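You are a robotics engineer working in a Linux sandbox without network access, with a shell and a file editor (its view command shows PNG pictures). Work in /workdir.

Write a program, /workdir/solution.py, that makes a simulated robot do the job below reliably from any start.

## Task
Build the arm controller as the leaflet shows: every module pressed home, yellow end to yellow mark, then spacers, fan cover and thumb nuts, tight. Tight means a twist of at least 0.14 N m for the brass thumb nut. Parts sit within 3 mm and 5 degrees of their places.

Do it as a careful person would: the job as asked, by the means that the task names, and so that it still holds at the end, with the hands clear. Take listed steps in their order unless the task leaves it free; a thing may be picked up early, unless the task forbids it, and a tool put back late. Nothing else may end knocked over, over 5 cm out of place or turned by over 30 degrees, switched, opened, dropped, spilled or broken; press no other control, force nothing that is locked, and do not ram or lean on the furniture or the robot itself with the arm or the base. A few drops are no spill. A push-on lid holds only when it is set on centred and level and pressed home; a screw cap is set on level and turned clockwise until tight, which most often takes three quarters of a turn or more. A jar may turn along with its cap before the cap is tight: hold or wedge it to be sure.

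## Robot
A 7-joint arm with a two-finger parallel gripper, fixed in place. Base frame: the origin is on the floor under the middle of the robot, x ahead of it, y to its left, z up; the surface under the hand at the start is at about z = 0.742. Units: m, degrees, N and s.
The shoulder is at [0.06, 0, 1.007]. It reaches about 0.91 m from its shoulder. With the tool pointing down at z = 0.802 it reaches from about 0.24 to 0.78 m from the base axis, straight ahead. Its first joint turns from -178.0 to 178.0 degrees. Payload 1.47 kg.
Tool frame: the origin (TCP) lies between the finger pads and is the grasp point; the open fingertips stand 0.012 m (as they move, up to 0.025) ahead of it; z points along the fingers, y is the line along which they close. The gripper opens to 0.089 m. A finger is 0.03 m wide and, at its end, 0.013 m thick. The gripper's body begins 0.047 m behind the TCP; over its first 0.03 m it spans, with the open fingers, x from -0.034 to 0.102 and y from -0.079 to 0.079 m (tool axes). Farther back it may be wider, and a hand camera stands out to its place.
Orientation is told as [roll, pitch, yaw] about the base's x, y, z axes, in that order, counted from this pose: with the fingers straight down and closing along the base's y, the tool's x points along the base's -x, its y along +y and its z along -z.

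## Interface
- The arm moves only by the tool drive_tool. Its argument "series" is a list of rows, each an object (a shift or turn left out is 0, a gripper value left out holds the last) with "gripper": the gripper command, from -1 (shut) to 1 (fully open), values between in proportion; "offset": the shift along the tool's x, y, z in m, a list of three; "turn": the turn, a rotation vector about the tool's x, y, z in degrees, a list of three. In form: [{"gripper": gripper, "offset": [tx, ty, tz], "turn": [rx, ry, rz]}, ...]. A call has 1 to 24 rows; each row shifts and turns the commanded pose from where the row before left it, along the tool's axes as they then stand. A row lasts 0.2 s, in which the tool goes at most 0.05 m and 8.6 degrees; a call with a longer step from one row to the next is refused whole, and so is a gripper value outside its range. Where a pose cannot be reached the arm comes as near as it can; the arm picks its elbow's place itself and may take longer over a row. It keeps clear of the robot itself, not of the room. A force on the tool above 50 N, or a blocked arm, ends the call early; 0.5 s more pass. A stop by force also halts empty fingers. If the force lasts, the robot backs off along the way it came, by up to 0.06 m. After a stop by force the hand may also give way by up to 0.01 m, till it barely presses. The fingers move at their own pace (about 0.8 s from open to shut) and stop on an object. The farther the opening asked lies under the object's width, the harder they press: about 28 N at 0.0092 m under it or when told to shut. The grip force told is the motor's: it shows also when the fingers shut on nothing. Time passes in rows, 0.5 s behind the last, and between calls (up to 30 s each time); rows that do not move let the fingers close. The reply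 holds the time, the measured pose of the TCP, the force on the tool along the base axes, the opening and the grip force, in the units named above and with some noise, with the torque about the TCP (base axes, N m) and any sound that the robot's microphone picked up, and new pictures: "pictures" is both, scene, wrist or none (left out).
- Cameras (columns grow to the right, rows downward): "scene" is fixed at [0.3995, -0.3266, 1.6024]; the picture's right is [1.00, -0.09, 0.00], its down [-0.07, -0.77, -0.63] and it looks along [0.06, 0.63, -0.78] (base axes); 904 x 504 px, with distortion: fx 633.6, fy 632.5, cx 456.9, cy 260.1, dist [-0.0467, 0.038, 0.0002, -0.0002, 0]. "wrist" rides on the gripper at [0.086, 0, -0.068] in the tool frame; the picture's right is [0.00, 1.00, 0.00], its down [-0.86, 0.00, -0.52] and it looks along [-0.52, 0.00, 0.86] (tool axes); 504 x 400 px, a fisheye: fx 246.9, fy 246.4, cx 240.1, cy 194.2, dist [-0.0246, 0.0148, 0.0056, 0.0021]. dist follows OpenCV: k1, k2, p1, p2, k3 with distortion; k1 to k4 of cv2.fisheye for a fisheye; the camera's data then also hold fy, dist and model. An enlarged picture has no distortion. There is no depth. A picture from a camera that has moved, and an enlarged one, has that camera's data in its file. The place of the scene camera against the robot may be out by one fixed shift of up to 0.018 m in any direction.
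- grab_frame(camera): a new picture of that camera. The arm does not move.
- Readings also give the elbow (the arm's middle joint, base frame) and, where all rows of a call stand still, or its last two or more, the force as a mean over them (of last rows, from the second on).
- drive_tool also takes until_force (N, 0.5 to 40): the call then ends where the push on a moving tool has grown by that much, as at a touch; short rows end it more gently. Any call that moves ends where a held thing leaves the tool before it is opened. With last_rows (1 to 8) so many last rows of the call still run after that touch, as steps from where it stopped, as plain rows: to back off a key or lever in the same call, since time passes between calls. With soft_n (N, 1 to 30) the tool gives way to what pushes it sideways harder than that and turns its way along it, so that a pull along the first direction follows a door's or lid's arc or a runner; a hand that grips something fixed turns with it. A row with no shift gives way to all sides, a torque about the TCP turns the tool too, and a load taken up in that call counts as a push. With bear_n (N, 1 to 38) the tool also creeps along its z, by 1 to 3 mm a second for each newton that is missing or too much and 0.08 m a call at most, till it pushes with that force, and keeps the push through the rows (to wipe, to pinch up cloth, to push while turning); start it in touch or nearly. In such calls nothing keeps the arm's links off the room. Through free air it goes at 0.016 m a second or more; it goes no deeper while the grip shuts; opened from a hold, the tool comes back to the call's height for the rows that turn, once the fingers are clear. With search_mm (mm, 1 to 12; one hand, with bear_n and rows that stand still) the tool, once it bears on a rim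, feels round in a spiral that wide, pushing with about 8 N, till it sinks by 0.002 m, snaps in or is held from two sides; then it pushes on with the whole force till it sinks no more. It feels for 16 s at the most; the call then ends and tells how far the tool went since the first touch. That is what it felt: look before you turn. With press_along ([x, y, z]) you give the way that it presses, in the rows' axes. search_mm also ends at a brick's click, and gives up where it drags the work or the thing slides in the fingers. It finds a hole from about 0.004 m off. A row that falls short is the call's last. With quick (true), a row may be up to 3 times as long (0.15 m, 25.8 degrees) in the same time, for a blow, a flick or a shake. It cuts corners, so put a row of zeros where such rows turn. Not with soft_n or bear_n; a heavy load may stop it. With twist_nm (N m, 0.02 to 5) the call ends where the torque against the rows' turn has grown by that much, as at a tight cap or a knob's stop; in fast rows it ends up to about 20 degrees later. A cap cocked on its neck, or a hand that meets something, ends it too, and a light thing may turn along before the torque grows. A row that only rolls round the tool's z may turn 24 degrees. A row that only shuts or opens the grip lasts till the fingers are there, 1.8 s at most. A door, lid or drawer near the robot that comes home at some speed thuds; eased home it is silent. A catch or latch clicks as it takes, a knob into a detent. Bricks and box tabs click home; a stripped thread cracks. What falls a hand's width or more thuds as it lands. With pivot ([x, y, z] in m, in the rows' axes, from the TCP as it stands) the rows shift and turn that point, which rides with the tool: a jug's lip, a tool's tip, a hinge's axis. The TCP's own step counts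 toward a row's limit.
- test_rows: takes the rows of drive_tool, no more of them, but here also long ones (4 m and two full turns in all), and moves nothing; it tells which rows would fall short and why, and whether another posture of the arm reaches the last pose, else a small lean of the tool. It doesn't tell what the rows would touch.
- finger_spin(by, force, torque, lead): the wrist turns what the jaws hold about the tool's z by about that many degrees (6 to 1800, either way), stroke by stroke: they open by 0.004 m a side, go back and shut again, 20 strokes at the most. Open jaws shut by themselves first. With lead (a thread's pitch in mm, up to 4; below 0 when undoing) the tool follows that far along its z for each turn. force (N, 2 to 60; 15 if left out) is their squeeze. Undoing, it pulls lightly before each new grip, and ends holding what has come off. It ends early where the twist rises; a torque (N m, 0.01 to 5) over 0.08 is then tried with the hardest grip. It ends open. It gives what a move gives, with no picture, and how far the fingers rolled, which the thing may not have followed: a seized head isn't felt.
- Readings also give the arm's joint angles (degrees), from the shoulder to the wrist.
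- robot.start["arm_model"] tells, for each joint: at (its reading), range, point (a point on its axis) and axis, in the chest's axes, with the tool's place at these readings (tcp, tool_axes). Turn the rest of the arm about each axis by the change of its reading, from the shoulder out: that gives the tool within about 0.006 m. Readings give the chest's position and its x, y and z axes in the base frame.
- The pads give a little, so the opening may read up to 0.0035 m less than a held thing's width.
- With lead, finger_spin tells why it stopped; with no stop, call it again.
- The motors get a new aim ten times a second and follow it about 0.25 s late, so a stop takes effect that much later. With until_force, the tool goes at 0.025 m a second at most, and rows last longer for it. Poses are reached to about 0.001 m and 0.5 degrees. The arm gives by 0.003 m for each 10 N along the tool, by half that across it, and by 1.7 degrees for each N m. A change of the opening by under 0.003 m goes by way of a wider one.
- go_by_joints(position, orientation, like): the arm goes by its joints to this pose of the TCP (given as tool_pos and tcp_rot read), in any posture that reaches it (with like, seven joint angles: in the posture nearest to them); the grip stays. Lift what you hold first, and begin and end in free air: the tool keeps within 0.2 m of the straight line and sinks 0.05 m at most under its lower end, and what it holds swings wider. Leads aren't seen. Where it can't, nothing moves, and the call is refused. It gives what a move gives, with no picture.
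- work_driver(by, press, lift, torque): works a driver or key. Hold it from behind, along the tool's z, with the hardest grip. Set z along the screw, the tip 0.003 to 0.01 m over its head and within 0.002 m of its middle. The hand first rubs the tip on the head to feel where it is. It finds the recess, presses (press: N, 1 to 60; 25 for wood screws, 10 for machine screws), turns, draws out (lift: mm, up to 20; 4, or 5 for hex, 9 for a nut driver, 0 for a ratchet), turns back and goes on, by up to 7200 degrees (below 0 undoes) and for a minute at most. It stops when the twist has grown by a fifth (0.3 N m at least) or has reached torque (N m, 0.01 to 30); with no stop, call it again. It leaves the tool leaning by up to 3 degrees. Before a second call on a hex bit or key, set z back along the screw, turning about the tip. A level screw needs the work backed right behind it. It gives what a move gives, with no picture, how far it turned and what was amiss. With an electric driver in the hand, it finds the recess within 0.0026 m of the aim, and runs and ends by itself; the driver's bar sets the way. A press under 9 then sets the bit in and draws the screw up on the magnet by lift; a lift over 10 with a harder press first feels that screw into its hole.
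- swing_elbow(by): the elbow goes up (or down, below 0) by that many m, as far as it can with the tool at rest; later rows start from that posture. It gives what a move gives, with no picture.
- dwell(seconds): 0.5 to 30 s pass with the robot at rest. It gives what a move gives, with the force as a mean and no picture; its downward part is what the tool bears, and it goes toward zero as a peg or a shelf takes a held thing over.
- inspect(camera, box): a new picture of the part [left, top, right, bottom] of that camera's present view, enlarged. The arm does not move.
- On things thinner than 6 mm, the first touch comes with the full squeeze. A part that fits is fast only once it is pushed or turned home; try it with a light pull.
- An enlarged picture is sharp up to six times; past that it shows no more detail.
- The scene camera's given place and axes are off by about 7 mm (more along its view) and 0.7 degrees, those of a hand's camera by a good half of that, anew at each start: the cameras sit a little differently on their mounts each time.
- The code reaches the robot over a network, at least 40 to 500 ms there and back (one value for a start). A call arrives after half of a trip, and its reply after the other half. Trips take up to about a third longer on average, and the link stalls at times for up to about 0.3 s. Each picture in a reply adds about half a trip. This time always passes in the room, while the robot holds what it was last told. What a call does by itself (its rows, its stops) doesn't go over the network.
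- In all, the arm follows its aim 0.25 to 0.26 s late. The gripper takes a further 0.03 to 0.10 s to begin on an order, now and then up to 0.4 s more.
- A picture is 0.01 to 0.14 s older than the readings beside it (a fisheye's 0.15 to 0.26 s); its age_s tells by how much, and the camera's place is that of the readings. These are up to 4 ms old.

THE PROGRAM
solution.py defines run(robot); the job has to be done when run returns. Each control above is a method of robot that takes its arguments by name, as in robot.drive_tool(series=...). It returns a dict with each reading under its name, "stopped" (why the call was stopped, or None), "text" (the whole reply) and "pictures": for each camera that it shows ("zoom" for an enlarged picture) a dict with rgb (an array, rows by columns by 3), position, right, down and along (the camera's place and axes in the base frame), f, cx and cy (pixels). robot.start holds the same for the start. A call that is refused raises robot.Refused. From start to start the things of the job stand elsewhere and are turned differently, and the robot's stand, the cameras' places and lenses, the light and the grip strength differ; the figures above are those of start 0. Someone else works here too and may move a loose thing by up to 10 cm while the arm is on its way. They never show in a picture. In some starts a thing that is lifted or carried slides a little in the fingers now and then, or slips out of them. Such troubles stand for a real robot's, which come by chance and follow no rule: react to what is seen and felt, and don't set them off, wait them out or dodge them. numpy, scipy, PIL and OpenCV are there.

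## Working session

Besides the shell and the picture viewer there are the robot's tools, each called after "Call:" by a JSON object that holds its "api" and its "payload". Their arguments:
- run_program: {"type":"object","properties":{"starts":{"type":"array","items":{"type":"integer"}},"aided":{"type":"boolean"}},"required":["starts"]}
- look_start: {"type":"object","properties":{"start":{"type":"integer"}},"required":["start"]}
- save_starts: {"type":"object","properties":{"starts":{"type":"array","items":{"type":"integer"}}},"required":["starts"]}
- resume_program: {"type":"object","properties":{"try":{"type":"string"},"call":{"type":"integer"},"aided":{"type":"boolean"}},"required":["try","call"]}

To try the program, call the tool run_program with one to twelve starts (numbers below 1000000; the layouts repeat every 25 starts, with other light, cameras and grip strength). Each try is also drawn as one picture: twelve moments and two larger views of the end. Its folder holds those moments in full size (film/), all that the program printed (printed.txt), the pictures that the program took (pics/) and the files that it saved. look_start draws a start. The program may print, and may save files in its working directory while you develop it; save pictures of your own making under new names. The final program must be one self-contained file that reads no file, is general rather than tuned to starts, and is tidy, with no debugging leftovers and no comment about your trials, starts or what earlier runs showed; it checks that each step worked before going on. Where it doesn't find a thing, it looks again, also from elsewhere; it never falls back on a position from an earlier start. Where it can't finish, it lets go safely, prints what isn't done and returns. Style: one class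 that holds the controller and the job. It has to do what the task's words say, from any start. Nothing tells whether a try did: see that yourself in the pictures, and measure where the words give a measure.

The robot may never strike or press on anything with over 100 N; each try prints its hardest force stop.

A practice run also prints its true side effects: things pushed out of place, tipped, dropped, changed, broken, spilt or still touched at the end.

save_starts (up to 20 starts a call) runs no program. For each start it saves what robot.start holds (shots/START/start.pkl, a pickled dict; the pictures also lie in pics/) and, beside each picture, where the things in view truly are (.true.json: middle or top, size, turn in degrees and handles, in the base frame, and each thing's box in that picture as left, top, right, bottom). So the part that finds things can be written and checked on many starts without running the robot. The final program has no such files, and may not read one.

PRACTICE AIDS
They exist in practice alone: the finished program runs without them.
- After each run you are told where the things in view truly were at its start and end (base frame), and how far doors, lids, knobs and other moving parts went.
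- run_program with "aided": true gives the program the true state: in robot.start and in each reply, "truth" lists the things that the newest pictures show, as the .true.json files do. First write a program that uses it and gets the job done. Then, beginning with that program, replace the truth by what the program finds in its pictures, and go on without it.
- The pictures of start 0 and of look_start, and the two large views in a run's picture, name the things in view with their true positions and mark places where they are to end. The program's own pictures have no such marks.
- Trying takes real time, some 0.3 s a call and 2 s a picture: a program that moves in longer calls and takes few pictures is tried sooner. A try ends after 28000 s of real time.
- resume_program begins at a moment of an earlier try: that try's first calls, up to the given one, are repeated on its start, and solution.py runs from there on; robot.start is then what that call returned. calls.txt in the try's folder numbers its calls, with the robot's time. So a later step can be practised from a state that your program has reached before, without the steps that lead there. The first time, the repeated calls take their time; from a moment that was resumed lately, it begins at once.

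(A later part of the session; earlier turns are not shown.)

```bash
cd /workdir/dev; wc -l src/*; cat build.sh; cat src/a_head.py src/b_things.py
```

```text
  125 src/a_head.py
  154 src/b_things.py
  275 src/c_robot.py
   73 src/d_fit.py
  262 src/e_find.py
  238 src/f_bench.py
  180 src/g_grasp.py
  172 src/h_job.py
 1479 total
#!/bin/bash
cd /workdir/dev; cat src/*.py > main.py; wc -l main.py
"""Builds the arm controller: modules, spacers, fan cover and thumb nuts.

Lengths are in mm and angles in degrees. A pose is a 4 x 4 matrix in the base frame.
"""
from contextlib import suppress
from itertools import product
from operator import attrgetter
from types import SimpleNamespace as Record

import cv2
import numpy as np
from numpy.linalg import inv, norm
from scipy import ndimage
from scipy.optimize import differential_evolution
from scipy.spatial.transform import Rotation

X, Y, Z = np.eye(3)


# ---------------------------------------------------------------- geometry

def shift(x=0.0, y=0.0, z=0.0):
    pose = np.eye(4)
    pose[:3, 3] = x, y, z
    return pose


def turn(axis, angle):
    pose = np.eye(4)
    pose[:3, :3] = cv2.Rodrigues(np.radians(angle) * np.asarray(axis, float))[0]
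    return pose


def motion(step):
    """The pose for a shift and a rotation vector, given as six numbers."""
    return shift(*step[:3]) @ turn(step[3:], 1)


def difference(start, end):
    """The shift and rotation vector from one pose to another, in the axes of the first."""
    between = inv(start) @ end
    return np.r_[between[:3, 3], Rotation.from_matrix(between[:3, :3]).as_rotvec(degrees=True)]


def apply(pose, points):
    return np.asarray(points, float) @ pose[:3, :3].T + pose[:3, 3]


def wrap(angle):
    return (angle + 180) % 360 - 180


def heading(vector):
    return np.degrees(np.arctan2(vector[1], vector[0]))


def hand(yaw, tilt=0.0):
    """Fingers down and camera toward yaw; a positive tilt raises the camera's side."""
    return turn(Z, yaw) @ turn(X, 180) @ turn(Y, tilt)


def fingertip(gap):
    """How far the fingertips stand ahead of the TCP at this opening."""
    return np.sqrt(55 ** 2 - (gap / 2 - 8.5) ** 2) - 29.7


def prism(outline, low, high, colour):
    """An upright convex solid: its corners and the planes that bound it."""
    sides = np.roll(outline, -1, 0) - outline
    normals = np.c_[sides[:, 1], -sides[:, 0]] / norm(sides, axis=1)[:, None]
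    walls = np.c_[normals, np.zeros(len(outline)), -(normals * outline).sum(1)]
    corners = np.array([np.c_[outline, np.full(len(outline), z)] for z in (low, high)])
    return Record(corners=corners, planes=np.r_[walls, [[0, 0, 1, -high], [0, 0, -1, low]]],
                  low=low, high=high, colour=colour, round=len(outline) > 4)


def block(x, y, length, width, low, high, colour=None, angle=0):
    square = np.array([[1, 1], [-1, 1], [-1, -1], [1, -1]]) * [length / 2, width / 2]
    return prism(square @ turn(Z, angle)[:2, :2].T + [x, y], low, high, colour)


def rod(x, y, diameter, low, high, colour=None):
    angles = np.radians(np.arange(0, 360, 15))
    return prism(np.c_[np.cos(angles), np.sin(angles)] * diameter / 2 + [x, y], low, high, colour)


def region(pose, low, high):
    """The six planes of a box that spans low to high in the given frame."""
    planes = np.r_[np.c_[np.eye(3), -np.array(high, float)], np.c_[-np.eye(3), low]]
    return planes @ inv(pose)


def skin(low, high, spacing):
    """Points on the surface of a box."""
    axes = [np.linspace(a, b, int(np.ceil((b - a) / spacing)) + 1) for a, b in zip(low, high)]
    points = np.array(list(product(*axes)))
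    return points[((points == low) | (points == high)).any(1)]


def bounds(solids):
    """The lowest and the highest corner of the box round the solids."""
    corners = np.concatenate([solid.corners.reshape(-1, 3) for solid in solids])
    return corners.min(0), corners.max(0)


def largest(mask):
    """The largest connected patch of a mask, without specks and slits."""
    labels, _ = ndimage.label(ndimage.binary_closing(ndimage.binary_opening(mask)))
    return labels == 1 + np.bincount(labels.ravel(), minlength=2)[1:].argmax()


def middle(thing):
    return apply(thing.pose, thing.kind.middle)


def hidden(points, eye, bodies):
    """Which points are hidden from the eye by convex bodies, each given by its planes."""
    result = np.zeros(len(points), bool)
    for planes in bodies:
        start = points @ planes[:, :3].T + planes[:, 3] + 0.12
        slope = (eye - points) @ planes[:, :3].T + 1e-9
        crossing = -start / slope
        result |= np.where(slope > 0, crossing, 1).min(1) > np.where(slope < 0, crossing, 0).max(1)
    return result


# ---------------------------------------------------------------- the things of the job

# Hue and its spread, saturation and its spread, brightness against the mat and its spread.
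COLOURS = {'red': (357, 14, 0.45, 0.18, 0.75, 0.40), 'orange': (20, 5, 0.55, 0.20, 1.15, 0.25),
           'yellow': (48, 6, 0.55, 0.17, 1.15, 0.22), 'brass': (50, 5, 0.35, 0.25, 1.30, 0.18),
           'green': (141, 8, 0.47, 0.09, 0.95, 0.20), 'teal': (181, 8, 0.48, 0.20, 0.80, 0.30),
           'blue': (221, 3, 0.52, 0.19, 0.95, 0.25), 'purple': (262, 11, 0.50, 0.19, 0.72, 0.45),
           'metal': (210, 60, 0.04, 0.07, 1.15, 0.35), 'white': (210, 30, 0.04, 0.06, 1.05, 0.35),
           'black': (210, 30, 0.14, 0.14, 0.35, 0.60), 'side': (210, 35, 0.30, 0.22, 0.45, 0.45),
           'wood': (34, 4, 0.33, 0.10, 1.05, 0.30), 'laminate': (135, 14, 0.42, 0.2, 0.6, 0.3)}
# How often glare bleaches a colour.
GLOSS = {'red': 0.1, 'orange': 0.15, 'yellow': 0.15, 'brass': 0.3, 'teal': 0.05, 'blue': 0.1, 'purple': 0.05, 'black': 0.05}
MAT_HUE = 210
SLACK = 32
PIN_PITCH = 2.54


def edges(solids, spacing):
    """Points along the solids' edges, their directions, and the two faces beside a rod's side lines."""
    lines, plain = [], np.zeros((2, 4))
    for solid in solids:
        (bottom, top), walls = solid.corners, solid.planes[:-2]
        if solid.colour == 'pins':
            count = round(norm(top[1] - top[0]) / PIN_PITCH)
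            pins = top.mean(0) + np.outer(np.arange(count) - (count - 1) / 2, X * PIN_PITCH)
            lines += [(pin * [1, 1, 0], pin, plain) for pin in pins]
        elif solid.colour is not None:
            for k in range(len(top)):
                lines.append((top[k - 1], top[k], plain))
                if solid.high - solid.low > 0.5:
                    lines.append((bottom[k - 1], bottom[k], plain))
                    lines.append((bottom[k], top[k], walls[[k - 1, k]] * solid.round))
    samples = [(a + share * (b - a), (b - a) / norm(b - a), faces) for a, b, faces in lines
               for count in [max(1, int(norm(b - a) / spacing))] for share in (np.arange(count) + 0.5) / count]
    return [np.array(column) for column in zip(*samples)]


def toppling(shape, pose, axis):
    """For each whole degree of turn about a level axis: the height of the centre of mass, and the turn it topples to."""
    arms, turns = apply(pose, shape.corners) - apply(pose, shape.balance), np.arange(360)
    heights = -(np.outer(np.cos(np.radians(turns)), arms[:, 2])
                + np.outer(np.sin(np.radians(turns)), np.cross(axis, arms)[:, 2])).min(1)
    ends = (turns - 1 + np.argmin([np.roll(heights, 1), heights, np.roll(heights, -1)], 0)) % 360
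    for _ in range(8):
        ends = ends[ends]
    return heights, ends


def grounded(shape, pose):
    """The shape turned as in the pose, with its middle over the origin and its lowest point at height 0."""
    return shift(*-apply(pose, shape.middle)[:2], -apply(pose, shape.corners)[:, 2].min()) @ pose


def rests(shape):
    """The poses in which the shape can lie, upright first."""
    return [grounded(shape, turn(axis, angle)) for axis in ((X, Y) if shape.turns else (X,))
            for angle in np.unique(toppling(shape, np.eye(4), axis)[1])
            if (shape.turns == 1 or angle <= 180) and (axis is X or angle % 180) and (shape is not SPACER or angle < 180)]


def kind(name, solids, turns=1, spacing=1.3, boxes=None, warm=False, **more):
    """A kind of thing. It looks the same in so many turns about its z; 0 stands for a round thing.

    The flat patches of a warm kind are known to be redder than what lies round them.
    """
    corners = np.concatenate([solid.corners.reshape(-1, 3) for solid in solids])
    low, high = bounds(solids)
    boxes = boxes or [(low, high)]
    volumes = [cv2.contourArea(solid.corners[0, :, :2].astype(np.float32)) * (solid.high - solid.low) for solid in solids]
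    return Record(name=name, solids=solids, turns=turns, corners=corners, edges=edges(solids, spacing),
                  middle=(low + high) / 2, size=high - low, boxes=boxes, warm=warm,
                  balance=np.average([solid.corners.mean((0, 1)) for solid in solids], 0, volumes),
                  colours={solid.colour for solid in solids if solid.colour in COLOURS},
                  skin=np.concatenate([skin(*box, max(high - low) / 8) for box in boxes]), **more)


def module(name, colour, length, breadth, pins, mark, fittings, **more):
    """A circuit board on two rows of pins, with its yellow end toward -x."""
    rows = [block(0, side * pins[1], pins[0], *row) for side in (-1, 1)
            for row in ((0.6, 0, 6, 'pins'), (2.5, 6, 8.5, 'black'))]
    slab = rows + [block(0, 0, length, breadth, 8.5, 10.1, colour), block(mark[0], 0, 2.85, mark[1], 10.1, 10.2, 'yellow')]
    return kind(name, slab + fittings, boxes=[bounds(fittings), bounds(slab)], **more)


def driver(colour, sink):
    fins = [block(2, 2.35 * k, 13, 1.04, 13, 21.8, sink) for k in range(-2, 3)]
    return module(f'{colour} driver', colour, 21, 15.5, (20.3, 6.35), (-8.6, 10),
                  [block(2, 0, 13, 10.4, 10.1, 13, sink)] + fins, width=10.4, hold=(2, 11.4, 0))


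RED, PURPLE = driver('red', 'metal'), driver('purple', 'purple')
POWER = module('teal power module', 'teal', 35.9, 20.4, (30.5, 8.93), (-16.1, 12.2),
               [block(0.9, 0, 11.7, 11.7, 10.1, 17, 'black'), rod(-9.8, 0, 6.9, 10.1, 18.9, 'metal'),
                rod(12.5, 0, 6.9, 10.1, 18.9, 'metal')], width=35.9, hold=(0, 2.5, 90))
RADIO = module('black radio module', 'black', 28.8, 19, (22.9, 8.27), (-12.7, 12),
               [block(3, 0, 15.6, 13.8, 10.1, 13.5, 'metal')], width=28.8, hold=(0, 2.5, 90))
PROCESSOR = module('blue processor', 'blue', 42.8, 18, (38.1, 7.62), (-19.65, 12),
                   [block(16.9, 0, 8.6, 7.8, 10.1, 13.8, 'metal'), block(-2.9, 0, 8.2, 8.2, 10.1, 11.2, 'black', 45)],
                   width=42.8, hold=(0, 2.5, 90))
RELAY = kind('orange relay', [block(0, side * 6, 15, *row) for side in (-1, 1) for row in ((0.6, 0, 6, 'pins'), (2.5, 5.8, 6, 'black'))]
             + [block(0, 0, 18.8, 15.4, 6, 21.6, 'orange')], turns=2, width=15.4, hold=(0, 10, 0))
PLUG = kind('green plug', [block(0, 0, 17.2, 10, 0, 6.8, 'green'), block(0, 0, 20.7, 14.7, 6.8, 20.6, 'green')]
            + [rod(x, 0, 3.7, 20.6, 20.7, 'metal') for x in (-6, 0, 6)], turns=2, width=14.7, hold=(0, 10, 0))
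SPACER = kind('spacer', [rod(0, 0, 14, 0, 32, 'white'), rod(0, 0, 7.5, 32, 32.05, 'white')],
              turns=0, width=14, hold=(0, 16, 0))
NUT = kind('thumb nut', [rod(0, 0, 12.8, 0, 3, 'brass'), rod(0, 0, 21.5, 3, 12, 'brass')]
           + [rod(0, 0, 6.4, height, height + 0.05, 'brass') for height in (-0.05, 12)],
           turns=0, width=21.5, hold=(0, 2.5, 0))
STUDS = [(-88, 58), (88, 58), (88, -58), (-88, -58)]
COVER = kind('fan cover', [block(0, 0, 40, 40, 3, 23.3, 'black'), block(0, 0, 200, 140, 2.9, 3, 'clear')]
             + [rod(u, v, 9, 2.9, 3, 'clear') for u, v in STUDS], turns=2, spacing=2.5, width=40, hold=(0, 7, 0),
             boxes=[((-100, -70, 0), (100, 70, 3)), ((-20, -20, 3), (20, 20, 23))])
KINDS = [RED, PURPLE, POWER, RADIO, PROCESSOR, RELAY, PLUG, SPACER, COVER, NUT]

STUD_TOP = 41.5
COVER_TOP = 35.0
BOARD_HEIGHT = 11.0
DRIVER_PLACES = [(RED, -51), (PURPLE, -17), (PURPLE, 17), (RED, 51)]
SOCKETS = [(u, 36, 21.65, 6.35) for _, u in DRIVER_PLACES] + [
    (-52, -3, 39.7, 7.62), (3, -3, 25.4, 8.27), (55, -3, 31.3, 8.93), (18, -43, 16.3, 6), (52, -43, 16.3, 6)]
MARKS = [(u - 13.3, 36) for _, u in DRIVER_PLACES] + [(-76.4, -3), (-14.25, -3), (34.4, -3)]
BOARD = kind('board', [block(0, 0, 222.3, 150.4, -7.0, -6.9, 'white'), block(0, 0, 195.5, 135.5, -0.1, 0, 'laminate')]
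             + [block(u, 50.5, 20.3, 7.15, 0, 0.05, part.name.split()[0]) for part, u in DRIVER_PLACES]
             + [block(u, v, 2.94, 14.2, 0, 0.05, 'yellow') for u, v in MARKS]
             + [block(u, v + side * row, length, 4.43, 0, 8, 'black') for u, v, length, row in SOCKETS for side in (-1, 1)]
             + [block(u, -43, 22.5, 14.7, 0, 8.3, 'green') for u in (-52, -18)]
             + [rod(u, v, 6, 0, STUD_TOP) for u, v in STUDS], spacing=3,
             boxes=[((-111, -75, -11), (111, 75, -7)), ((-98, -68, -7), (98, 68, 0)), ((-64, -51, 0), (-6, -35, 8))]
             + [((u - length / 2, v - row - 2.2, 0), (u + length / 2, v + row + 2.2, 8)) for u, v, length, row in SOCKETS]
             + [((u - 3, v - 3, 0), (u + 3, v + 3, STUD_TOP)) for u, v in STUDS])
MARKINGS = kind('board', [solid if solid.colour in ('white', 'red', 'yellow') else Record(**{**vars(solid), 'colour': None})
                          for solid in BOARD.solids], spacing=2, warm=True)
LEAFLET = kind('leaflet', [block(0, 148.5, 420, 297, 0, 0.1, 'white')], spacing=4, warm=True)

# The leaflet's steps in their order: each part and its place on the board.
PLACES = ([(shape, (u, 36, 2)) for shape, u in DRIVER_PLACES]
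          + [(POWER, (55, -3, 2)), (RADIO, (3, -3, 2)), (PROCESSOR, (-52, -3, 2))]
          + [(RELAY, (u, -43, 2)) for u in (18, 52)] + [(PLUG, (u, -43, 2)) for u in (-52, -18)]
          + [(SPACER, (u, v, 0)) for u, v in STUDS] + [(COVER, (0, 0, 32))] + [(NUT, (u, v, COVER_TOP)) for u, v in STUDS])
SOCKET_TOP = 8.3
CARRY_HEIGHT = 65.0
NUT_TWIST = 0.22
DOUBTFUL, SURE = 0.7, 0.82

STANCES = [(-40, 75), (-40, 70), (-45, 45), (-25, 25), (2, 25), (-25, 25), (0, 1)]
TABLE = 742.0
FULL_GAP = 89.0
FINGER = np.r_[skin((-16, 0, -42), (16, 13, 0), 4), skin((-12, 0, -72), (12, 32, -40), 8)]
HAND = np.concatenate([skin(low, high, 14) for low, high in (
    ((-7, -87, -92), (7, 87, -44)), ((-29, -52, -85), (31, 52, -47)), ((-37, -52, -155), (37, 52, -85)),
    ((70, -14, -100), (110, 14, -60)), ((37, -8, -130), (80, 8, -95)), ((-58, -18, -121), (-33, 18, -83)),
    ((-38, -45, -300), (38, 45, -155)))])
```

```bash
cd /workdir/dev; cat src/c_robot.py src/d_fit.py
```

```text
class Assembler:
    """The robot's controller and the job."""

    def __init__(self, robot):
        self.robot = robot
        start = robot.start
        model, chest = start['arm_model'], np.array(start['chest axes']).T
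        origin = 1000 * np.array(start['chest position'])
        self.rest_joints, self.joint_range = np.array(model['at']), np.array(model['range'])
        self.joint_points = 1000 * np.array(model['point']) @ chest.T + origin
        self.joint_axes = np.array(model['axis']) @ chest.T
        self.joint_axes /= norm(self.joint_axes, axis=1)[:, None]
        self.rest_tool = shift(*(1000 * chest @ model['tcp'] + origin))
        self.rest_tool[:3, :3] = Rotation.from_matrix(chest @ np.array(model['tool_axes']).T).as_matrix()
        self.shoulder = self.joint_points[1]
        self.read(start)
        self.aim = self.tool
        self.fisheye = self.view(start['pictures']['wrist'])
        self.mount = inv(self.tool) @ self.fisheye.camera
        self.table = TABLE
        self.board = None
        self.mat = None
        self.furniture = []
        self.tiles = []
        self.board_views = []
        self.needed = [shape for shape, _ in PLACES]
        self.parts = []
        self.fitted = []
        self.upset = []
        self.held = None
        self.clicked = False
        self.dropped = False
        self.last_seen = None

    # ------------------------------------------------------------ readings and plain moves

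    def read(self, reply):
        self.tool = shift(*(1000 * np.array(reply['tool_pos'])))
        self.tool[:3, :3] = Rotation.from_euler('xyz', reply['tcp_rot'], degrees=True).as_matrix()
        self.tool = self.tool @ hand(180)
        self.gap = 1000 * reply['finger_gap']
        self.joints = np.array(reply['joint angles'])

    def call(self, name, **arguments):
        try:
            reply = getattr(self.robot, name)(**arguments)
        except self.robot.Refused as refusal:
            raise RuntimeError(f'{name} was refused: {refusal}') from None
        if 'tool_pos' in reply:
            self.read(reply)
        self.clicked = self.clicked or any(sound in reply['text'] for sound in ('snap', 'click'))
        return reply

    def follow(self, poses, step=45.0, pause=0, **options):
        """Drives through the poses in straight lines; gives the reason if it was stopped."""
        rows, route = [], [self.aim]
        for goal in poses:
            start, whole = route[-1], difference(route[-1], goal)
            count = int(max(norm(whole[:3]) / step, norm(whole[3:]) / 8)) + 1
            route += [start @ motion(whole * (k + 1) / count) for k in range(count)]
        for before, after in zip(route, route[1:]):
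            row = difference(before, after)
            rows.append({'offset': (row[:3] / 1000).tolist(), 'turn': row[3:].tolist()})
        rows += [{}] * pause
        for first in range(0, len(rows), 24):
            reply = self.call('drive_tool', series=rows[first:first + 24], **options)
            self.aim = route[min(first + 24, len(route) - 1)]
            if reply['stopped'] or 'out of reach' in reply['text']:
                self.aim = self.tool
                return reply['stopped'] or 'out of reach'
        return None

    def move(self, *poses, **options):
        stop = self.follow(poses, **options)
        if stop:
            raise RuntimeError(f'a move ended early: {stop}')

    def settle(self, goal, axes, tolerance):
        """Corrects, along these base axes, what the joints' friction leaves between the hand and its goal."""
        for _ in range(6):
            miss = (goal - self.tool)[:3, 3] * axes
            if norm(miss) < tolerance or self.follow([shift(*miss) @ self.aim], pause=1, until_force=5):
                return

    def grip(self, gap):
        self.call('drive_tool', series=[{'gripper': float(np.clip(gap / FULL_GAP * 2 - 1, -1, 1))}])

    def jump(self, joints, goal):
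        """Goes to the pose by the joints; tells whether the robot found a way."""
        angles = Rotation.from_matrix((goal @ inv(hand(180)))[:3, :3]).as_euler('xyz', degrees=True)
        try:
            reply = self.call('go_by_joints', position=(goal[:3, 3] / 1000).tolist(),
                              orientation=angles.tolist(), like=joints.tolist())
        except RuntimeError:
            return False
        self.aim = self.tool if reply['stopped'] else goal
        if reply['stopped']:
            raise RuntimeError(f'a move ended early: {reply["stopped"]}')
        return True

    # ------------------------------------------------------------ reach and clearance

    def forward(self, joints):
        """The tool's pose at these joint angles, with a point and the axis of each joint."""
        pose, points, axes = np.eye(4), [], []
        for point, axis, angle in zip(self.joint_points, self.joint_axes, joints - self.rest_joints):
            points.append(apply(pose, point))
            axes.append(pose[:3, :3] @ axis)
            link = turn(axis, angle)
            link[:3, 3] = point - link[:3, :3] @ point
            pose = pose @ link
        return pose @ self.rest_tool, np.array(points), np.array(axes)

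    def spare_reach(self, tool):
        """How far the wrist is from being too near the shoulder or too far from it."""
        shoulder = apply(inv(tool), self.shoulder)
        distance = np.hypot(norm(shoulder[:2]) - 76, shoulder[2] + 247)
        return min(distance - 172, 640 - distance)

    def posture(self, goal, near=None):
        """Joint angles, elbow up and well inside their range, that reach the pose, or None."""
        if self.spare_reach(goal) < 0:
            return None
        if near is None:
            joints = np.array([heading(apply(goal, [0, 0, -290]) - self.shoulder), 25, 0, 105, 0, 50, 0])
            between = inv(self.forward(joints)[0]) @ goal
            joints[6] = heading([between[0, 0] + between[1, 1], between[1, 0] - between[0, 1]])
        else:
            joints = near.copy()
        ease = np.array([1, 1, 0.25, 1, 0.6, 1, 1])
        for _ in range(25):
            pose, points, axes = self.forward(joints)
            miss = difference(pose, goal)
            error = np.r_[pose[:3, :3] @ miss[:3], pose[:3, :3] @ miss[3:] * 5]
            if norm(error) < 0.3:
                spare = np.minimum(joints - self.joint_range[:, 0], self.joint_range[:, 1] - joints)
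                return joints if (spare > [12, 12, 12, 5, 12, 12, 12]).all() and joints[3] > 35 else None
            slopes = np.r_[np.radians(np.cross(axes, pose[:3, 3] - points).T), 5 * axes.T] * ease
            change = ease * (slopes.T @ np.linalg.solve(slopes @ slopes.T + 0.01 * np.eye(6), error))
            joints += change / max(1, np.abs(change).max() / 25)
        return None

    def assembly(self):
        """The planes of the board and of what is fitted to it."""
        things = [] if self.board is None else [Record(kind=BOARD, pose=self.board)] + self.fitted
        return [region(thing.pose, *box) for thing in things for box in thing.kind.boxes]

    def obstacles(self, without=None):
        """The planes of all that is known to stand about; the table comes last."""
        boxes = self.assembly() + [region(part.pose, *box) for part in self.parts for box in part.kind.boxes
                                   if part is not without and part.trust > DOUBTFUL]
        column = region(shift(*self.shoulder), (-90, -90, -400), (90, 90, 100))
        table = region(shift(z=self.table), (-2000, -2000, -500), (2000, 2000, 0))
        return np.array(boxes + self.furniture + [column, table])

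    def clearance(self, tool, gap, obstacles, load=None):
        """The least distance from the hand, and the points it carries, to the obstacles."""
        finger = FINGER + [0, gap / 2, fingertip(gap)]
        points = [HAND, finger, finger * [1, -1, 1]] + ([] if load is None else [load])
        points = apply(tool, np.concatenate(points))
        low, high = points.min(0), points.max(0)
        normals, offsets = obstacles[..., :3], obstacles[..., 3]
        least = (normals @ (low + high) / 2 - np.abs(normals) @ (high - low) / 2 + offsets).max(1)
        near = least < 30
        if not near.any():
            return 30.0
        return min(30.0, (normals[near] @ points.T + offsets[near][..., None]).max(1).min())

    def passable(self, start, end, obstacles, load, margin):
        """Whether the straight way between two postures keeps the margin from all obstacles."""
        for share in np.linspace(0, 1, int(np.abs(end - start).max() / 3) + 2)[1:]:
            tool = self.forward(start + share * (end - start))[0]
            if self.clearance(tool, self.gap, obstacles, load) < margin:
                return False
        return True

    def route(self, goal):
        """Postures that lead from here to the goal round the leaflet and over the work, or None."""
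        start, end = self.joints, self.posture(goal)
        if end is None:
            return None
        load = None if self.held is None else apply(self.held.grip, self.held.kind.skin)
        obstacles = self.obstacles()
        margin = min(12, *(self.clearance(pose, self.gap, obstacles, load) - 3 for pose in (self.tool, goal)))

        def aside(joints, rise, inward):
            pose = self.forward(joints)[0]
            way = (self.shoulder - pose[:3, 3]) * [1, 1, 0]
            return self.posture(shift(*(way / norm(way) * inward + Z * rise)) @ pose, joints)

        detours = [(0, 0), (25, 0), (60, 0), (30, 60), (100, 60), (60, 130), (140, 130), (100, 220), (220, 100)]
        for detour in detours:
            halfway, first, last = (aside(joints, *detour) for joints in ((start + end) / 2, start, end))
            for stops in [[halfway], [first], [last], [first, last]] if any(detour) else [[]]:
                way = [start] + stops + [end]
                if all(stop is not None for stop in stops) and all(
                        self.passable(a, b, obstacles, load, margin) for a, b in zip(way, way[1:])):
                    return way
        return None

    def travel(self, goal):
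        """Takes the hand to a pose in free air, gently if it holds a part."""
        way = self.route(goal)
        if way is None:
            raise RuntimeError('no free way was found')
        for start, end in zip(way, way[1:]):
            stop = goal if end is way[-1] else self.forward(end)[0]
            if self.held is not None or not self.jump(end, stop):
                shares = np.linspace(0, 1, int(np.abs(end - start).max() / 15) + 2)[1:-1]
                self.move(*(self.forward(start + share * (end - start))[0] for share in shares), stop, step=40)

    # ------------------------------------------------------------ pictures

    @staticmethod
    def view(picture):
        camera = shift(*(1000 * np.array(picture['position'])))
        axes = np.array([picture['right'], picture['down'], picture['along']]).T
        camera[:3, :3] = Rotation.from_matrix(axes).as_matrix()
        return Record(rgb=picture['rgb'], camera=camera, model=picture.get('model'), dist=picture.get('dist'),
                      focal=np.array([picture['f'], picture.get('fy', picture['f'])]),
                      centre=np.array([picture['cx'], picture['cy']]))

    @staticmethod
    def project(view, points, camera=None):
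        """The pixels at which base-frame points appear."""
        local = apply(inv(view.camera if camera is None else camera), points)
        plane = local[..., :2] / np.maximum(local[..., 2:], 1e-3)
        if view.dist is not None:
            radius = np.maximum(norm(plane, axis=-1, keepdims=True), 1e-9)
            if view.model == 'fisheye':
                angle = np.arctan(radius)
                plane = plane * angle / radius * np.polyval([*view.dist[::-1], 1], angle ** 2)
            else:
                plane = plane * np.polyval([view.dist[1], view.dist[0], 1], radius ** 2)
        return plane * view.focal + view.centre

    def fingers(self):
        """The fingers as bodies that may hide things from the camera."""
        inner, tip = self.gap / 2, fingertip(self.gap)
        return [region(self.tool @ turn(Z, side), *box) for side in (0, 180)
                for box in (((-17, inner - 0.3, tip - 42), (17, inner + 14, tip + 1)),
                            ((-15, inner, tip - 75), (15, inner + 32, tip - 38)))]

    def look(self, point=None, span=None, settle=True):
        """A picture from the hand at rest: all it sees, or a patch that wide round a point."""
        if settle:
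            self.call('dwell', seconds=0.5)
        camera = self.tool @ self.mount
        if point is None:
            picture = self.call('grab_frame', camera='wrist')['pictures']['wrist']
        else:
            half = max(42, self.fisheye.focal[0] * np.arctan(span / 2 / norm(point - camera[:3, 3])))
            pixel = self.project(self.fisheye, point, camera)
            box = np.clip([pixel - half, pixel + half], 0, self.fisheye.rgb.shape[1::-1])
            picture = self.call('inspect', camera='wrist', box=box.astype(int).ravel().tolist())['pictures']['zoom']
        view = self.view(picture)
        view.tool, view.camera, view.fingers, view.assembly = self.tool, camera, self.fingers(), np.array(self.assembly())
        return view

    def facing(self, point, distance, yaw, tilt, off):
        """The pose whose camera sees the point at that distance, so many degrees off the tool's z."""
        sight = self.mount[:3, 3] + distance * turn(Y, -off)[:3, 2]
        return shift(*point) @ hand(yaw, tilt) @ shift(*-sight)

    def go_and_look(self, point, distance, span, yaws, tilts=(10, 25, 40, -10), off=12):
        """Looks at the point from the first free place that has a clear sight of it."""
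        obstacles = self.obstacles()
        for tilt, yaw in product(tilts, yaws):
            pose = self.facing(point, distance, yaw, tilt, off)
            blind = hidden(point[None], (pose @ self.mount)[:3, 3], self.furniture)[0]
            if not blind and self.clearance(pose, self.gap, obstacles) > 15 and self.route(pose):
                self.travel(pose)
                return self.look(point, span)
        return None

    # ------------------------------------------------------------ fitting a shape to edges

    def find_edges(self, view, camera, shape, pose, reach):
        """For each visible edge point of the shape, the nearest edge in the picture and its weight."""
        points, directions, faces = shape.edges
        eye = apply(inv(pose), camera[:3, 3])
        seen = (faces @ np.r_[eye, 1]).prod(1) <= 0
        bodies = [solid.planes for solid in shape.solids if solid.colour != 'pins' and (solid.colour or solid.high > 6)]
        nearby = list(view.assembly[(view.assembly @ pose[:, 3]).max(1) < 50]) if shape in KINDS else []
        seen[seen] = ~hidden(points[seen], eye, bodies + [planes @ pose for planes in view.fingers + nearby])
        pixels = self.project(view, apply(pose, points), camera)
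        seen &= ((pixels > 6) & (pixels < np.array(view.rgb.shape[1::-1]) - 7)).all(1)
        points, pixels = points[seen], pixels[seen]
        along = self.project(view, apply(pose, points + directions[seen]), camera) - pixels
        along /= np.maximum(norm(along, axis=1, keepdims=True), 1e-9)
        across = along[:, ::-1] * [1, -1]
        if len(points) == 0:
            return points, pixels, across, np.zeros(0)
        if not hasattr(view, 'tones'):
            view.tones = np.sqrt(view.rgb.astype(np.float32) / 255 + 0.02)
        offsets = np.arange(-reach - 2, reach + 2.01, 0.5)
        line = pixels[:, None] + offsets[:, None] * across[:, None]
        profile = np.mean([cv2.remap(view.tones, (line + k * along[:, None]).astype(np.float32), None,
                                     cv2.INTER_LINEAR, borderMode=cv2.BORDER_REPLICATE) for k in (-2, 0, 2)], 0)
        slope = 2 * ndimage.gaussian_filter1d(profile, 1.6, axis=1, order=1)
        slope = np.maximum(slope[..., 0] - slope[..., 2], 0) if shape.warm else norm(slope, axis=2)
        peaks = slope * (slope >= np.roll(slope, 1, 1)) * (slope > np.roll(slope, -1, 1)) * (abs(offsets) <= reach)
        best = (np.minimum(peaks, 0.04) * np.exp(-1.4 * (offsets / reach) ** 2)).argmax(1).clip(1, len(offsets) - 2)
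        before, peak, after = (slope[np.arange(len(best)), best + k] for k in (-1, 0, 1))
        offset = offsets[best] + (0.25 * (before - after) / np.minimum(before - 2 * peak + after, -1e-9)).clip(-0.5, 0.5)
        weights = ((peaks[np.arange(len(best)), best] - 0.005) / 0.015).clip(0, 1)
        return points, pixels + offset[:, None] * across, across, weights

    def fit(self, views, shape, pose, spread, reaches=(1.5, 1.0, 0.6, 0.4), frame=None):
        """Moves the shape until its edges meet those in the pictures.

        The spread tells how far it may shift and turn in the frame's axes; six more numbers free
        the camera's mount too. Gives the pose, the mount's correction and the share of edges met.
        """
        centre = apply(pose, shape.middle)
        frame = shift(*centre) if frame is None else frame
        local = inv(frame) @ pose
        scales = [view.focal[0] / norm(view.camera[:3, 3] - centre) for view in views]
        stiffness = np.diag(1 / np.array(spread, float) ** 2)
        state, quality = np.zeros(len(spread)), 0.0

        def placed(state):
            return frame @ motion(state[:6]) @ local, motion(state[6:]) if len(state) > 6 else np.eye(4)

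        def misses(state, found):
            where, mount = placed(state)
            return np.concatenate([((self.project(view, apply(where, points), view.camera @ mount) - pixels) * across).sum(1)
                                   for view, (points, pixels, across, _) in zip(views, found)])

        for reach in reaches:
            where, mount = placed(state)
            spans = [max(2.0, reach * scale) for scale in scales]
            found = [self.find_edges(view, view.camera @ mount, shape, where, span) for view, span in zip(views, spans)]
            weights = np.concatenate([entry[3] for entry in found])
            if len(weights) < 10:
                return pose, np.eye(4), 0.0
            spans = np.repeat(spans, [len(entry[3]) for entry in found])
            miss = misses(state, found)
            slopes = np.array([misses(state + 0.01 * unit, found) - miss for unit in np.eye(len(state))]).T / 0.01
            change = np.zeros(len(state))
            for softness in (1, 0.7, 0.5, 0.35, 0.3, 0.3):
                trust = weights / (1 + ((miss + slopes @ change) / (softness * spans)) ** 2) ** 2
                change = -np.linalg.solve(slopes.T @ (slopes * trust[:, None]) + stiffness,
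                                          slopes.T @ (trust * miss) + stiffness @ state)
            state += change
            quality = np.mean(weights * (abs(miss + slopes @ change) < 0.55 * spans))
        return *placed(state), quality
```

```bash
cd /workdir/dev; cat src/e_find.py
```

```text
    # ------------------------------------------------------------ finding parts by their colours

    @staticmethod
    def ground(view, pixels, height):
        """Where the lines of sight through these pixels of an undistorted view reach that height."""
        plane = (np.asarray(pixels) - view.centre) / view.focal
        rays = plane @ view.camera[:3, :2].T + view.camera[:3, 2]
        return view.camera[:3, 3] + rays * (height - view.camera[2, 3]) / np.minimum(rays[..., 2:], -1e-3)

    @staticmethod
    def hues(rgb):
        """Hue, saturation and the logarithm of the brightness of each pixel."""
        hue, saturation, value = cv2.split(cv2.cvtColor(rgb.astype(np.float32) / 255, cv2.COLOR_RGB2HSV))
        return hue, saturation, np.log(value + 0.02)

    def expected(self, view, names):
        """For each pixel, the number of the colour that the board and what is fitted should show there, or -1."""
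        things = [Record(kind=BOARD, pose=self.board)] + self.fitted
        solids = [(solid.colour or 'metal', apply(thing.pose, solid.corners)) for thing in things for solid in thing.kind.solids]
        labels = np.full(view.rgb.shape[:2], -1, np.int8)
        for colour, corners in sorted(solids, key=lambda solid: solid[1][1, 0, 2]):
            if colour in names:
                pixels = self.project(view, corners.reshape(-1, 3)).clip(-2000, 2000).round().astype(np.int32)
                cv2.fillConvexPoly(labels, cv2.convexHull(pixels), names.index(colour))
        return labels

    def align(self, earlier, view):
        """An earlier picture of the board from about the same place, laid over the view."""
        pixels = np.dstack(np.meshgrid(*map(np.arange, view.rgb.shape[1::-1])))
        places = self.project(earlier, self.ground(view, pixels, self.board[2, 3] + SOCKET_TOP)).astype(np.float32)
        rough = cv2.remap(earlier.rgb, places, None, cv2.INTER_LINEAR, borderMode=cv2.BORDER_REPLICATE)
        window = cv2.createHanningWindow(view.rgb.shape[1::-1], cv2.CV_64F)
        places += cv2.phaseCorrelate(view.rgb.mean(2), rough.mean(2), window)[0]
        return cv2.remap(earlier.rgb, places, None, cv2.INTER_LINEAR, borderMode=cv2.BORDER_REPLICATE)

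    def weigh(self, view, earlier=None):
        """A small copy of the view that tells how much better each colour explains a pixel than the ground does.

        What the ground looks like is taken from an earlier view of the same place, if there is one.
        """
        centre = self.ground(view, np.array(view.rgb.shape[1::-1]) / 2, self.table)
        factor = min(1.0, 1.3 * norm(centre - view.camera[:3, 3]) / view.focal[0])
        sheet = Record(**{**vars(view), 'focal': view.focal * factor, 'centre': (view.centre + 0.5) * factor - 0.5})
        sheet.rgb = cv2.resize(view.rgb, None, fx=factor, fy=factor, interpolation=cv2.INTER_AREA)
        hue, saturation, light = self.hues(sheet.rgb)
        chroma = saturation * np.exp(1j * np.radians(hue))

        def likeness(hue, hue_spread, saturation, saturation_spread, level, level_spread):
            turned = chroma * np.exp(-1j * np.radians(hue))
            across = 0.022 + saturation * np.radians(hue_spread)
            distance = (((turned.real - saturation) / saturation_spread) ** 2 + (turned.imag / across) ** 2
                        + ((light - level) / level_spread) ** 2)
            return 1 / np.square(np.square(1 + distance / 5)) / (across * saturation_spread * level_spread)

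        mat = ((abs(hue - MAT_HUE) < 7) & (saturation > 0.35)) + 1e-6
        share, *sums = (cv2.blur(part, (71, 71)) + 0.01 * part.mean() for part in mat * [0 * hue + 1, hue, saturation, light])
        mat = [(total / share).astype(np.float32) for total in sums]
        colours = {name: likeness(*colour[:4], mat[2] + np.log(colour[4]), colour[5]) for name, colour in COLOURS.items()}
        plain = 1 + 0.1 * colours.pop('wood')
        for name, share in GLOSS.items():
            colours[name] += share * likeness(COLOURS[name][0], 15, 0.07, 0.09, mat[2] + 0.25, 0.2)
        if earlier is None:
            local = cv2.resize(cv2.medianBlur(sheet.rgb[::2, ::2].copy(), 57), hue.shape[::-1])
            expected = self.expected(sheet, list(colours))
            for label, name in enumerate(colours):
                shown = expected >= 0 if name == 'side' else expected == label
                plain += cv2.dilate(shown.astype(np.float32), np.ones((7, 7))) * colours[name]
        else:
            local = cv2.resize(self.align(earlier, view), None, fx=factor, fy=factor, interpolation=cv2.INTER_AREA)
        for tint, depth, level in (mat, self.hues(local)):
            plain += 0.35 * likeness(tint, 1, depth, 0.04, level, 0.13) + 0.15 * likeness(tint, 3, depth, 0.07, level - 0.5, 0.45)
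        del colours['laminate']
        rows, columns = np.mgrid[1:hue.shape[0]:3, 1:hue.shape[1]:3]
        points = self.ground(sheet, np.dstack([columns, rows]), self.table).reshape(-1, 3)
        covered = hidden(points, view.camera[:3, 3], self.backdrop() + view.fingers).reshape(rows.shape)
        sheet.open = cv2.resize(ndimage.binary_dilation(covered).astype(np.uint8), hue.shape[::-1]) == 0
        evidence = np.log((1 + np.array(list(colours.values()))) / plain) * sheet.open
        sheet.strange = evidence.max(0).clip(0, 4)
        layers = np.pad([*evidence, -0.5 * sheet.strange], [(0, 0), (SLACK, SLACK), (SLACK, SLACK)]).astype(np.float32)
        sheet.names = [*colours, 'ground']
        sheet.evidence = np.lib.stride_tricks.sliding_window_view(layers, (2 * SLACK + 1,) * 2, axis=(1, 2))
        return sheet

    def paint(self, sheet, shape, pose, stride=1):
        """The colours and pixels of the shape and of the ground round it."""
        eye = apply(inv(pose), sheet.camera[:3, 3])[2]
        solids = sorted((solid for solid in shape.solids if solid.colour != 'clear'),
                        key=lambda solid: -abs(solid.high + solid.low - 2 * eye))
        pixels = self.project(sheet, apply(pose, np.concatenate([solid.corners for solid in solids], 1)))
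        corner = np.floor(pixels.min((0, 1))).astype(int) - 7
        pixels = ((pixels - corner) * 16).astype(np.int32)
        labels, first = np.full(pixels.max((0, 1))[::-1] // 16 + 8, -1, np.int8), 0
        for label, thickness in ((sheet.names.index('ground'), 12), (-1, 5)):
            cv2.polylines(labels, [cv2.convexHull(pixels.reshape(-1, 2))], True, label, thickness, cv2.LINE_8, 4)
        for solid in solids:
            own = pixels[:, first:first + solid.corners.shape[1]]
            first += own.shape[1]
            for name, points in (('side', own), (solid.colour, own[1] if pose[2, 2] > 0.9 else own)):
                if solid.colour != 'pins':
                    cv2.fillConvexPoly(labels, cv2.convexHull(points.reshape(-1, 2)), sheet.names.index(name), cv2.LINE_8, 4)
        pixels = np.argwhere(labels.T[::stride, ::stride] >= 0) * stride
        return labels.T[tuple(pixels.T)], pixels + corner

    def score(self, sheet, shape, pose, slack):
        """How well the shape's colours fit at the best shift by up to so many pixels, and that shift."""
        stride = 1 if slack < 8 else 2
        labels, pixels = self.paint(sheet, shape, pose, stride)
        columns, rows = pixels.clip(0, np.array(sheet.open.shape[::-1]) - 1).T
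        shifts = slice(SLACK - slack, SLACK + slack + 1, stride)
        _, best, _, place = cv2.minMaxLoc(sheet.evidence[..., shifts, shifts][labels, rows, columns].sum(0))
        return best * stride ** 2, np.array(place) * stride - slack

    def match(self, sheet, shape, pose, yaws, slack):
        """The best fit of the shape's colours among these turns of the pose and shifts by so many pixels."""
        poses = [shift(*pose[:3, 3]) @ turn(Z, yaw) @ shift(*-pose[:3, 3]) @ pose for yaw in yaws]
        (score, step), pose = max(((self.score(sheet, shape, pose, slack), pose) for pose in poses), key=lambda x: x[0][0])
        centre = apply(pose, shape.middle)
        way = self.ground(sheet, self.project(sheet, centre) + step, centre[2]) - centre
        return Record(kind=shape, score=score, pose=shift(*way) @ pose)

    def verify(self, view, sheet, shape, pose):
        """A sighting of the upright shape near the pose, with a merit from 0 to 1 for its edges and colours."""
        pose, _, quality = self.fit([view], shape, pose, (2, 2, 0.002, 0.01, 0.01, 6), (2, 1.2, 0.7, 0.5))
        labels, pixels = self.paint(sheet, shape, pose)
        labels, pixels = (column[labels != sheet.names.index('ground')] for column in (labels, pixels))
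        inside = ((pixels >= 0) & (pixels < sheet.open.shape[::-1])).all(1)
        columns, rows = pixels[inside].T
        shown, score = sheet.open[rows, columns].sum(), max(0, self.score(sheet, shape, pose, 1)[0])
        yellow = sheet.names.index('yellow')
        mark = (sheet.evidence[yellow, rows, columns, SLACK, SLACK] > 1) & (labels[inside] == yellow)
        merit = quality * min(1, score / shown) if inside.mean() > 0.95 and shown > 0.7 * len(pixels) else 0
        return Record(kind=shape, pose=pose, pixels=pixels, score=score * quality ** 2, merit=merit, views=[view],
                      marked='yellow' not in shape.colours or mark.sum() > 14)

    def identify(self, view, sheet, pixel, shapes):
        """Sightings of upright parts that may explain what stands out at the pixel, the best first."""
        def period(shape):
            return 360 // shape.turns if shape.turns else 1

        def refined(guess, side):
            yaws = range(side - 8, side + 9, 4) if guess.kind.turns else [0]
            return self.verify(view, sheet, guess.kind, self.match(sheet, guess.kind, guess.pose, yaws, 5).pose)

        guesses = []
        for shape in shapes:
            spot = self.ground(sheet, pixel, self.table + 0.75 * shape.size[2])
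            guesses.append(self.match(sheet, shape, shift(*spot[:2], self.table), range(0, period(shape), 18),
                                      min(SLACK, int(12 + shape.size[1] / 2))))
        guesses.sort(key=attrgetter('score'), reverse=True)
        found = [refined(guess, 0) for guess in guesses[:5] if guess.score >= guesses[0].score - 0.5 * abs(guesses[0].score)]
        best = max(found, key=attrgetter('score'))
        found += [refined(best, side) for side in range(90, period(best.kind), 90) if best.merit > 0.35]
        return sorted(found, key=attrgetter('score'), reverse=True)

    def sightings(self, view, shapes):
        """What stands out in the view, each as the upright part that it is most like.

        The suspects of a sighting are all the shapes that its colours allow.
        """
        sheet, found = self.weigh(view), []
        xx, xy, yy = (ndimage.gaussian_filter(sheet.strange, 11, order) for order in ((0, 2), (1, 1), (2, 0)))
        roundness = 11 ** 2 * (-(xx + yy) / 2 - np.hypot((xx - yy) / 2, xy)) * sheet.open
        outline = self.project(sheet, apply(self.board, block(0, 0, 206, 144, 0, 5).corners[1]))
        cv2.fillConvexPoly(roundness, outline.clip(-2000, 2000).astype(np.int32), 0)

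        def suspects(pixel, colours, share):
            patches = sheet.evidence[:, pixel[1], pixel[0], SLACK - 18:SLACK + 18, SLACK - 18:SLACK + 18]
            totals = [patches[[sheet.names.index(name) for name in shape.colours | colours]].max(0).clip(0).sum()
                      for shape in shapes]
            return [shape for shape, total in zip(shapes, totals) if total >= share * max(totals)]

        for _ in range(20):
            _, peak, _, pixel = cv2.minMaxLoc(roundness)
            if peak < 0.2:
                break
            cv2.circle(roundness, pixel, 16, 0, -1)
            best, *others = self.identify(view, sheet, pixel, suspects(pixel, {'side'}, 0.7))
            lead = 1 - max([other.score for other in others], default=0) / (best.score + 1)
            best.trust = best.merit + lead / 2 * (best.merit > 0.3)
            best.spot = middle(best) if best.trust > SURE else self.ground(sheet, pixel, self.table + 9)
            best.peak, best.suspects = peak, suspects(pixel, set(), 0.8)
            best.suspects += [best.kind] * (best.kind not in best.suspects)
            if all(norm(middle(best) - middle(other)) > 14 for other in found):
                found.append(best)
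                if best.merit > 0.3:
                    cv2.fillConvexPoly(roundness, cv2.convexHull(best.pixels), 0)
        return found

    def support(self, view, shape, pose):
        """The length of the shape's edges that the picture shows, and the length that it lacks."""
        scale = view.focal[0] / norm(view.camera[:3, 3] - pose[:3, 3])
        _, pixels, _, weights = self.find_edges(view, view.camera, shape, pose, max(1.5, 0.4 * scale))
        cells = np.unique(np.round(pixels / scale / 1.3), axis=0, return_inverse=True)[1].ravel()
        met = np.zeros(len(cells))
        np.maximum.at(met, cells, weights)
        return met.sum(), len(set(cells)) - met.sum()

    def triangulate(self, sheets, shape, pose, slack):
        """The pose, shifted to where the shape's colours fit in all the views."""
        centre, weights, pull = apply(pose, shape.middle), 0.01 * np.eye(3), np.zeros(3)
        for sheet in sheets:
            point = self.ground(sheet, self.project(sheet, centre) + self.score(sheet, shape, pose, slack)[1], centre[2])
            sight = (point - sheet.camera[:3, 3]) / norm(point - sheet.camera[:3, 3])
            across = np.eye(3) - np.outer(sight, sight)
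            weights, pull = weights + across, pull + across @ (point - centre)
        return shift(*np.linalg.solve(weights, pull)) @ pose

    def lie_of(self, views, sheets, shapes, point):
        """The part that lies at the point, resting or leaning in any way.

        It is of whichever shape best fits the edges in the views and the colours in the sheets.
        """
        by_score = attrgetter('score')

        def guess(shape, pose):
            return Record(kind=shape, pose=pose, score=sum(self.score(sheet, shape, pose, 3)[0] for sheet in sheets))

        def turned(part, rotation):
            return part.pose @ shift(*part.kind.middle) @ rotation @ shift(*-part.kind.middle)

        def fitted(shape, pose, spread=(2, 2, 2, 8, 8, 8), reaches=(3, 2.5, 2, 1.5, 1, 0.6, 0.5)):
            part = guess(shape, self.fit(views, shape, pose, spread, reaches)[0])
            met, lacking = np.sum([self.support(view, shape, part.pose) for view in views], 0)
            area = sum((self.paint(sheet, shape, part.pose)[0] != sheet.names.index('ground')).sum() for sheet in sheets)
            part.views, part.quality = views, met / (met + lacking + 1)
            part.trust = (part.quality + min(0.3, 0.1 * part.score / area)) * (part.score > 0.3 * area)
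            part.score = np.sqrt(max(0, part.score)) * (met - lacking)
            return part

        guesses = []
        for shape in shapes:
            for rest in rests(shape):
                ring = [guess(shape, self.match(sheets[0], shape, shift(*point - 9 * Z) @ turn(Z, yaw) @ rest, [0], 18).pose)
                        for yaw in range(0, 360, 10 if shape.turns or abs(rest[2, 2]) < 0.9 else 360)]
                peaks = ndimage.maximum_filter1d([part.score for part in ring], 7, mode='wrap')
                guesses += [part for part, peak in zip(ring, peaks) if part.score == peak]
        guesses.sort(key=by_score, reverse=True)
        found = [fitted(part.kind, part.pose, (2, 2, 0.3, 1.5, 1.5, 6), (2.5, 1.5, 1, 0.6, 0.5))
                 for part in guesses[:16 + 8 * len(shapes)]]
        if max(found, key=by_score).quality > 0.9:
            return self.levelled(max(found, key=by_score))
        leaning = []
        for shape in shapes:
            resting = [guess(shape, self.triangulate(sheets, shape, part.pose, 28))
                       for part in [part for part in guesses if part.kind is shape][:6]]
            rough = max(resting, key=by_score)
            rotations = Rotation.from_quat(np.random.default_rng(0).normal(size=(1200 // (shape.turns or 8), 4)))
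            leaning += resting + [guess(shape, self.triangulate(sheets, shape, turned(rough, turn(axis, 1)), 8))
                                  for axis in rotations.as_rotvec(degrees=True)]
        found += [fitted(part.kind, part.pose) for part in sorted(leaning, key=by_score, reverse=True)[:40]]
        for angle in (180, 90, 15, 7):
            found += [fitted(part.kind, turned(part, turn(axis, angle)))
                      for part in sorted(found, key=by_score, reverse=True)[:3] for axis in (X, Y, Z, -X, -Y, -Z)]
        return self.levelled(max(found, key=by_score))

    @staticmethod
    def levelled(part):
        """The part, taken as standing level if it very nearly does."""
        if part.pose[2, 2] > 0.998:
            part.pose = shift(*middle(part)) @ turn(Z, heading(part.pose[:, 0])) @ shift(*-part.kind.middle)
        return part
```

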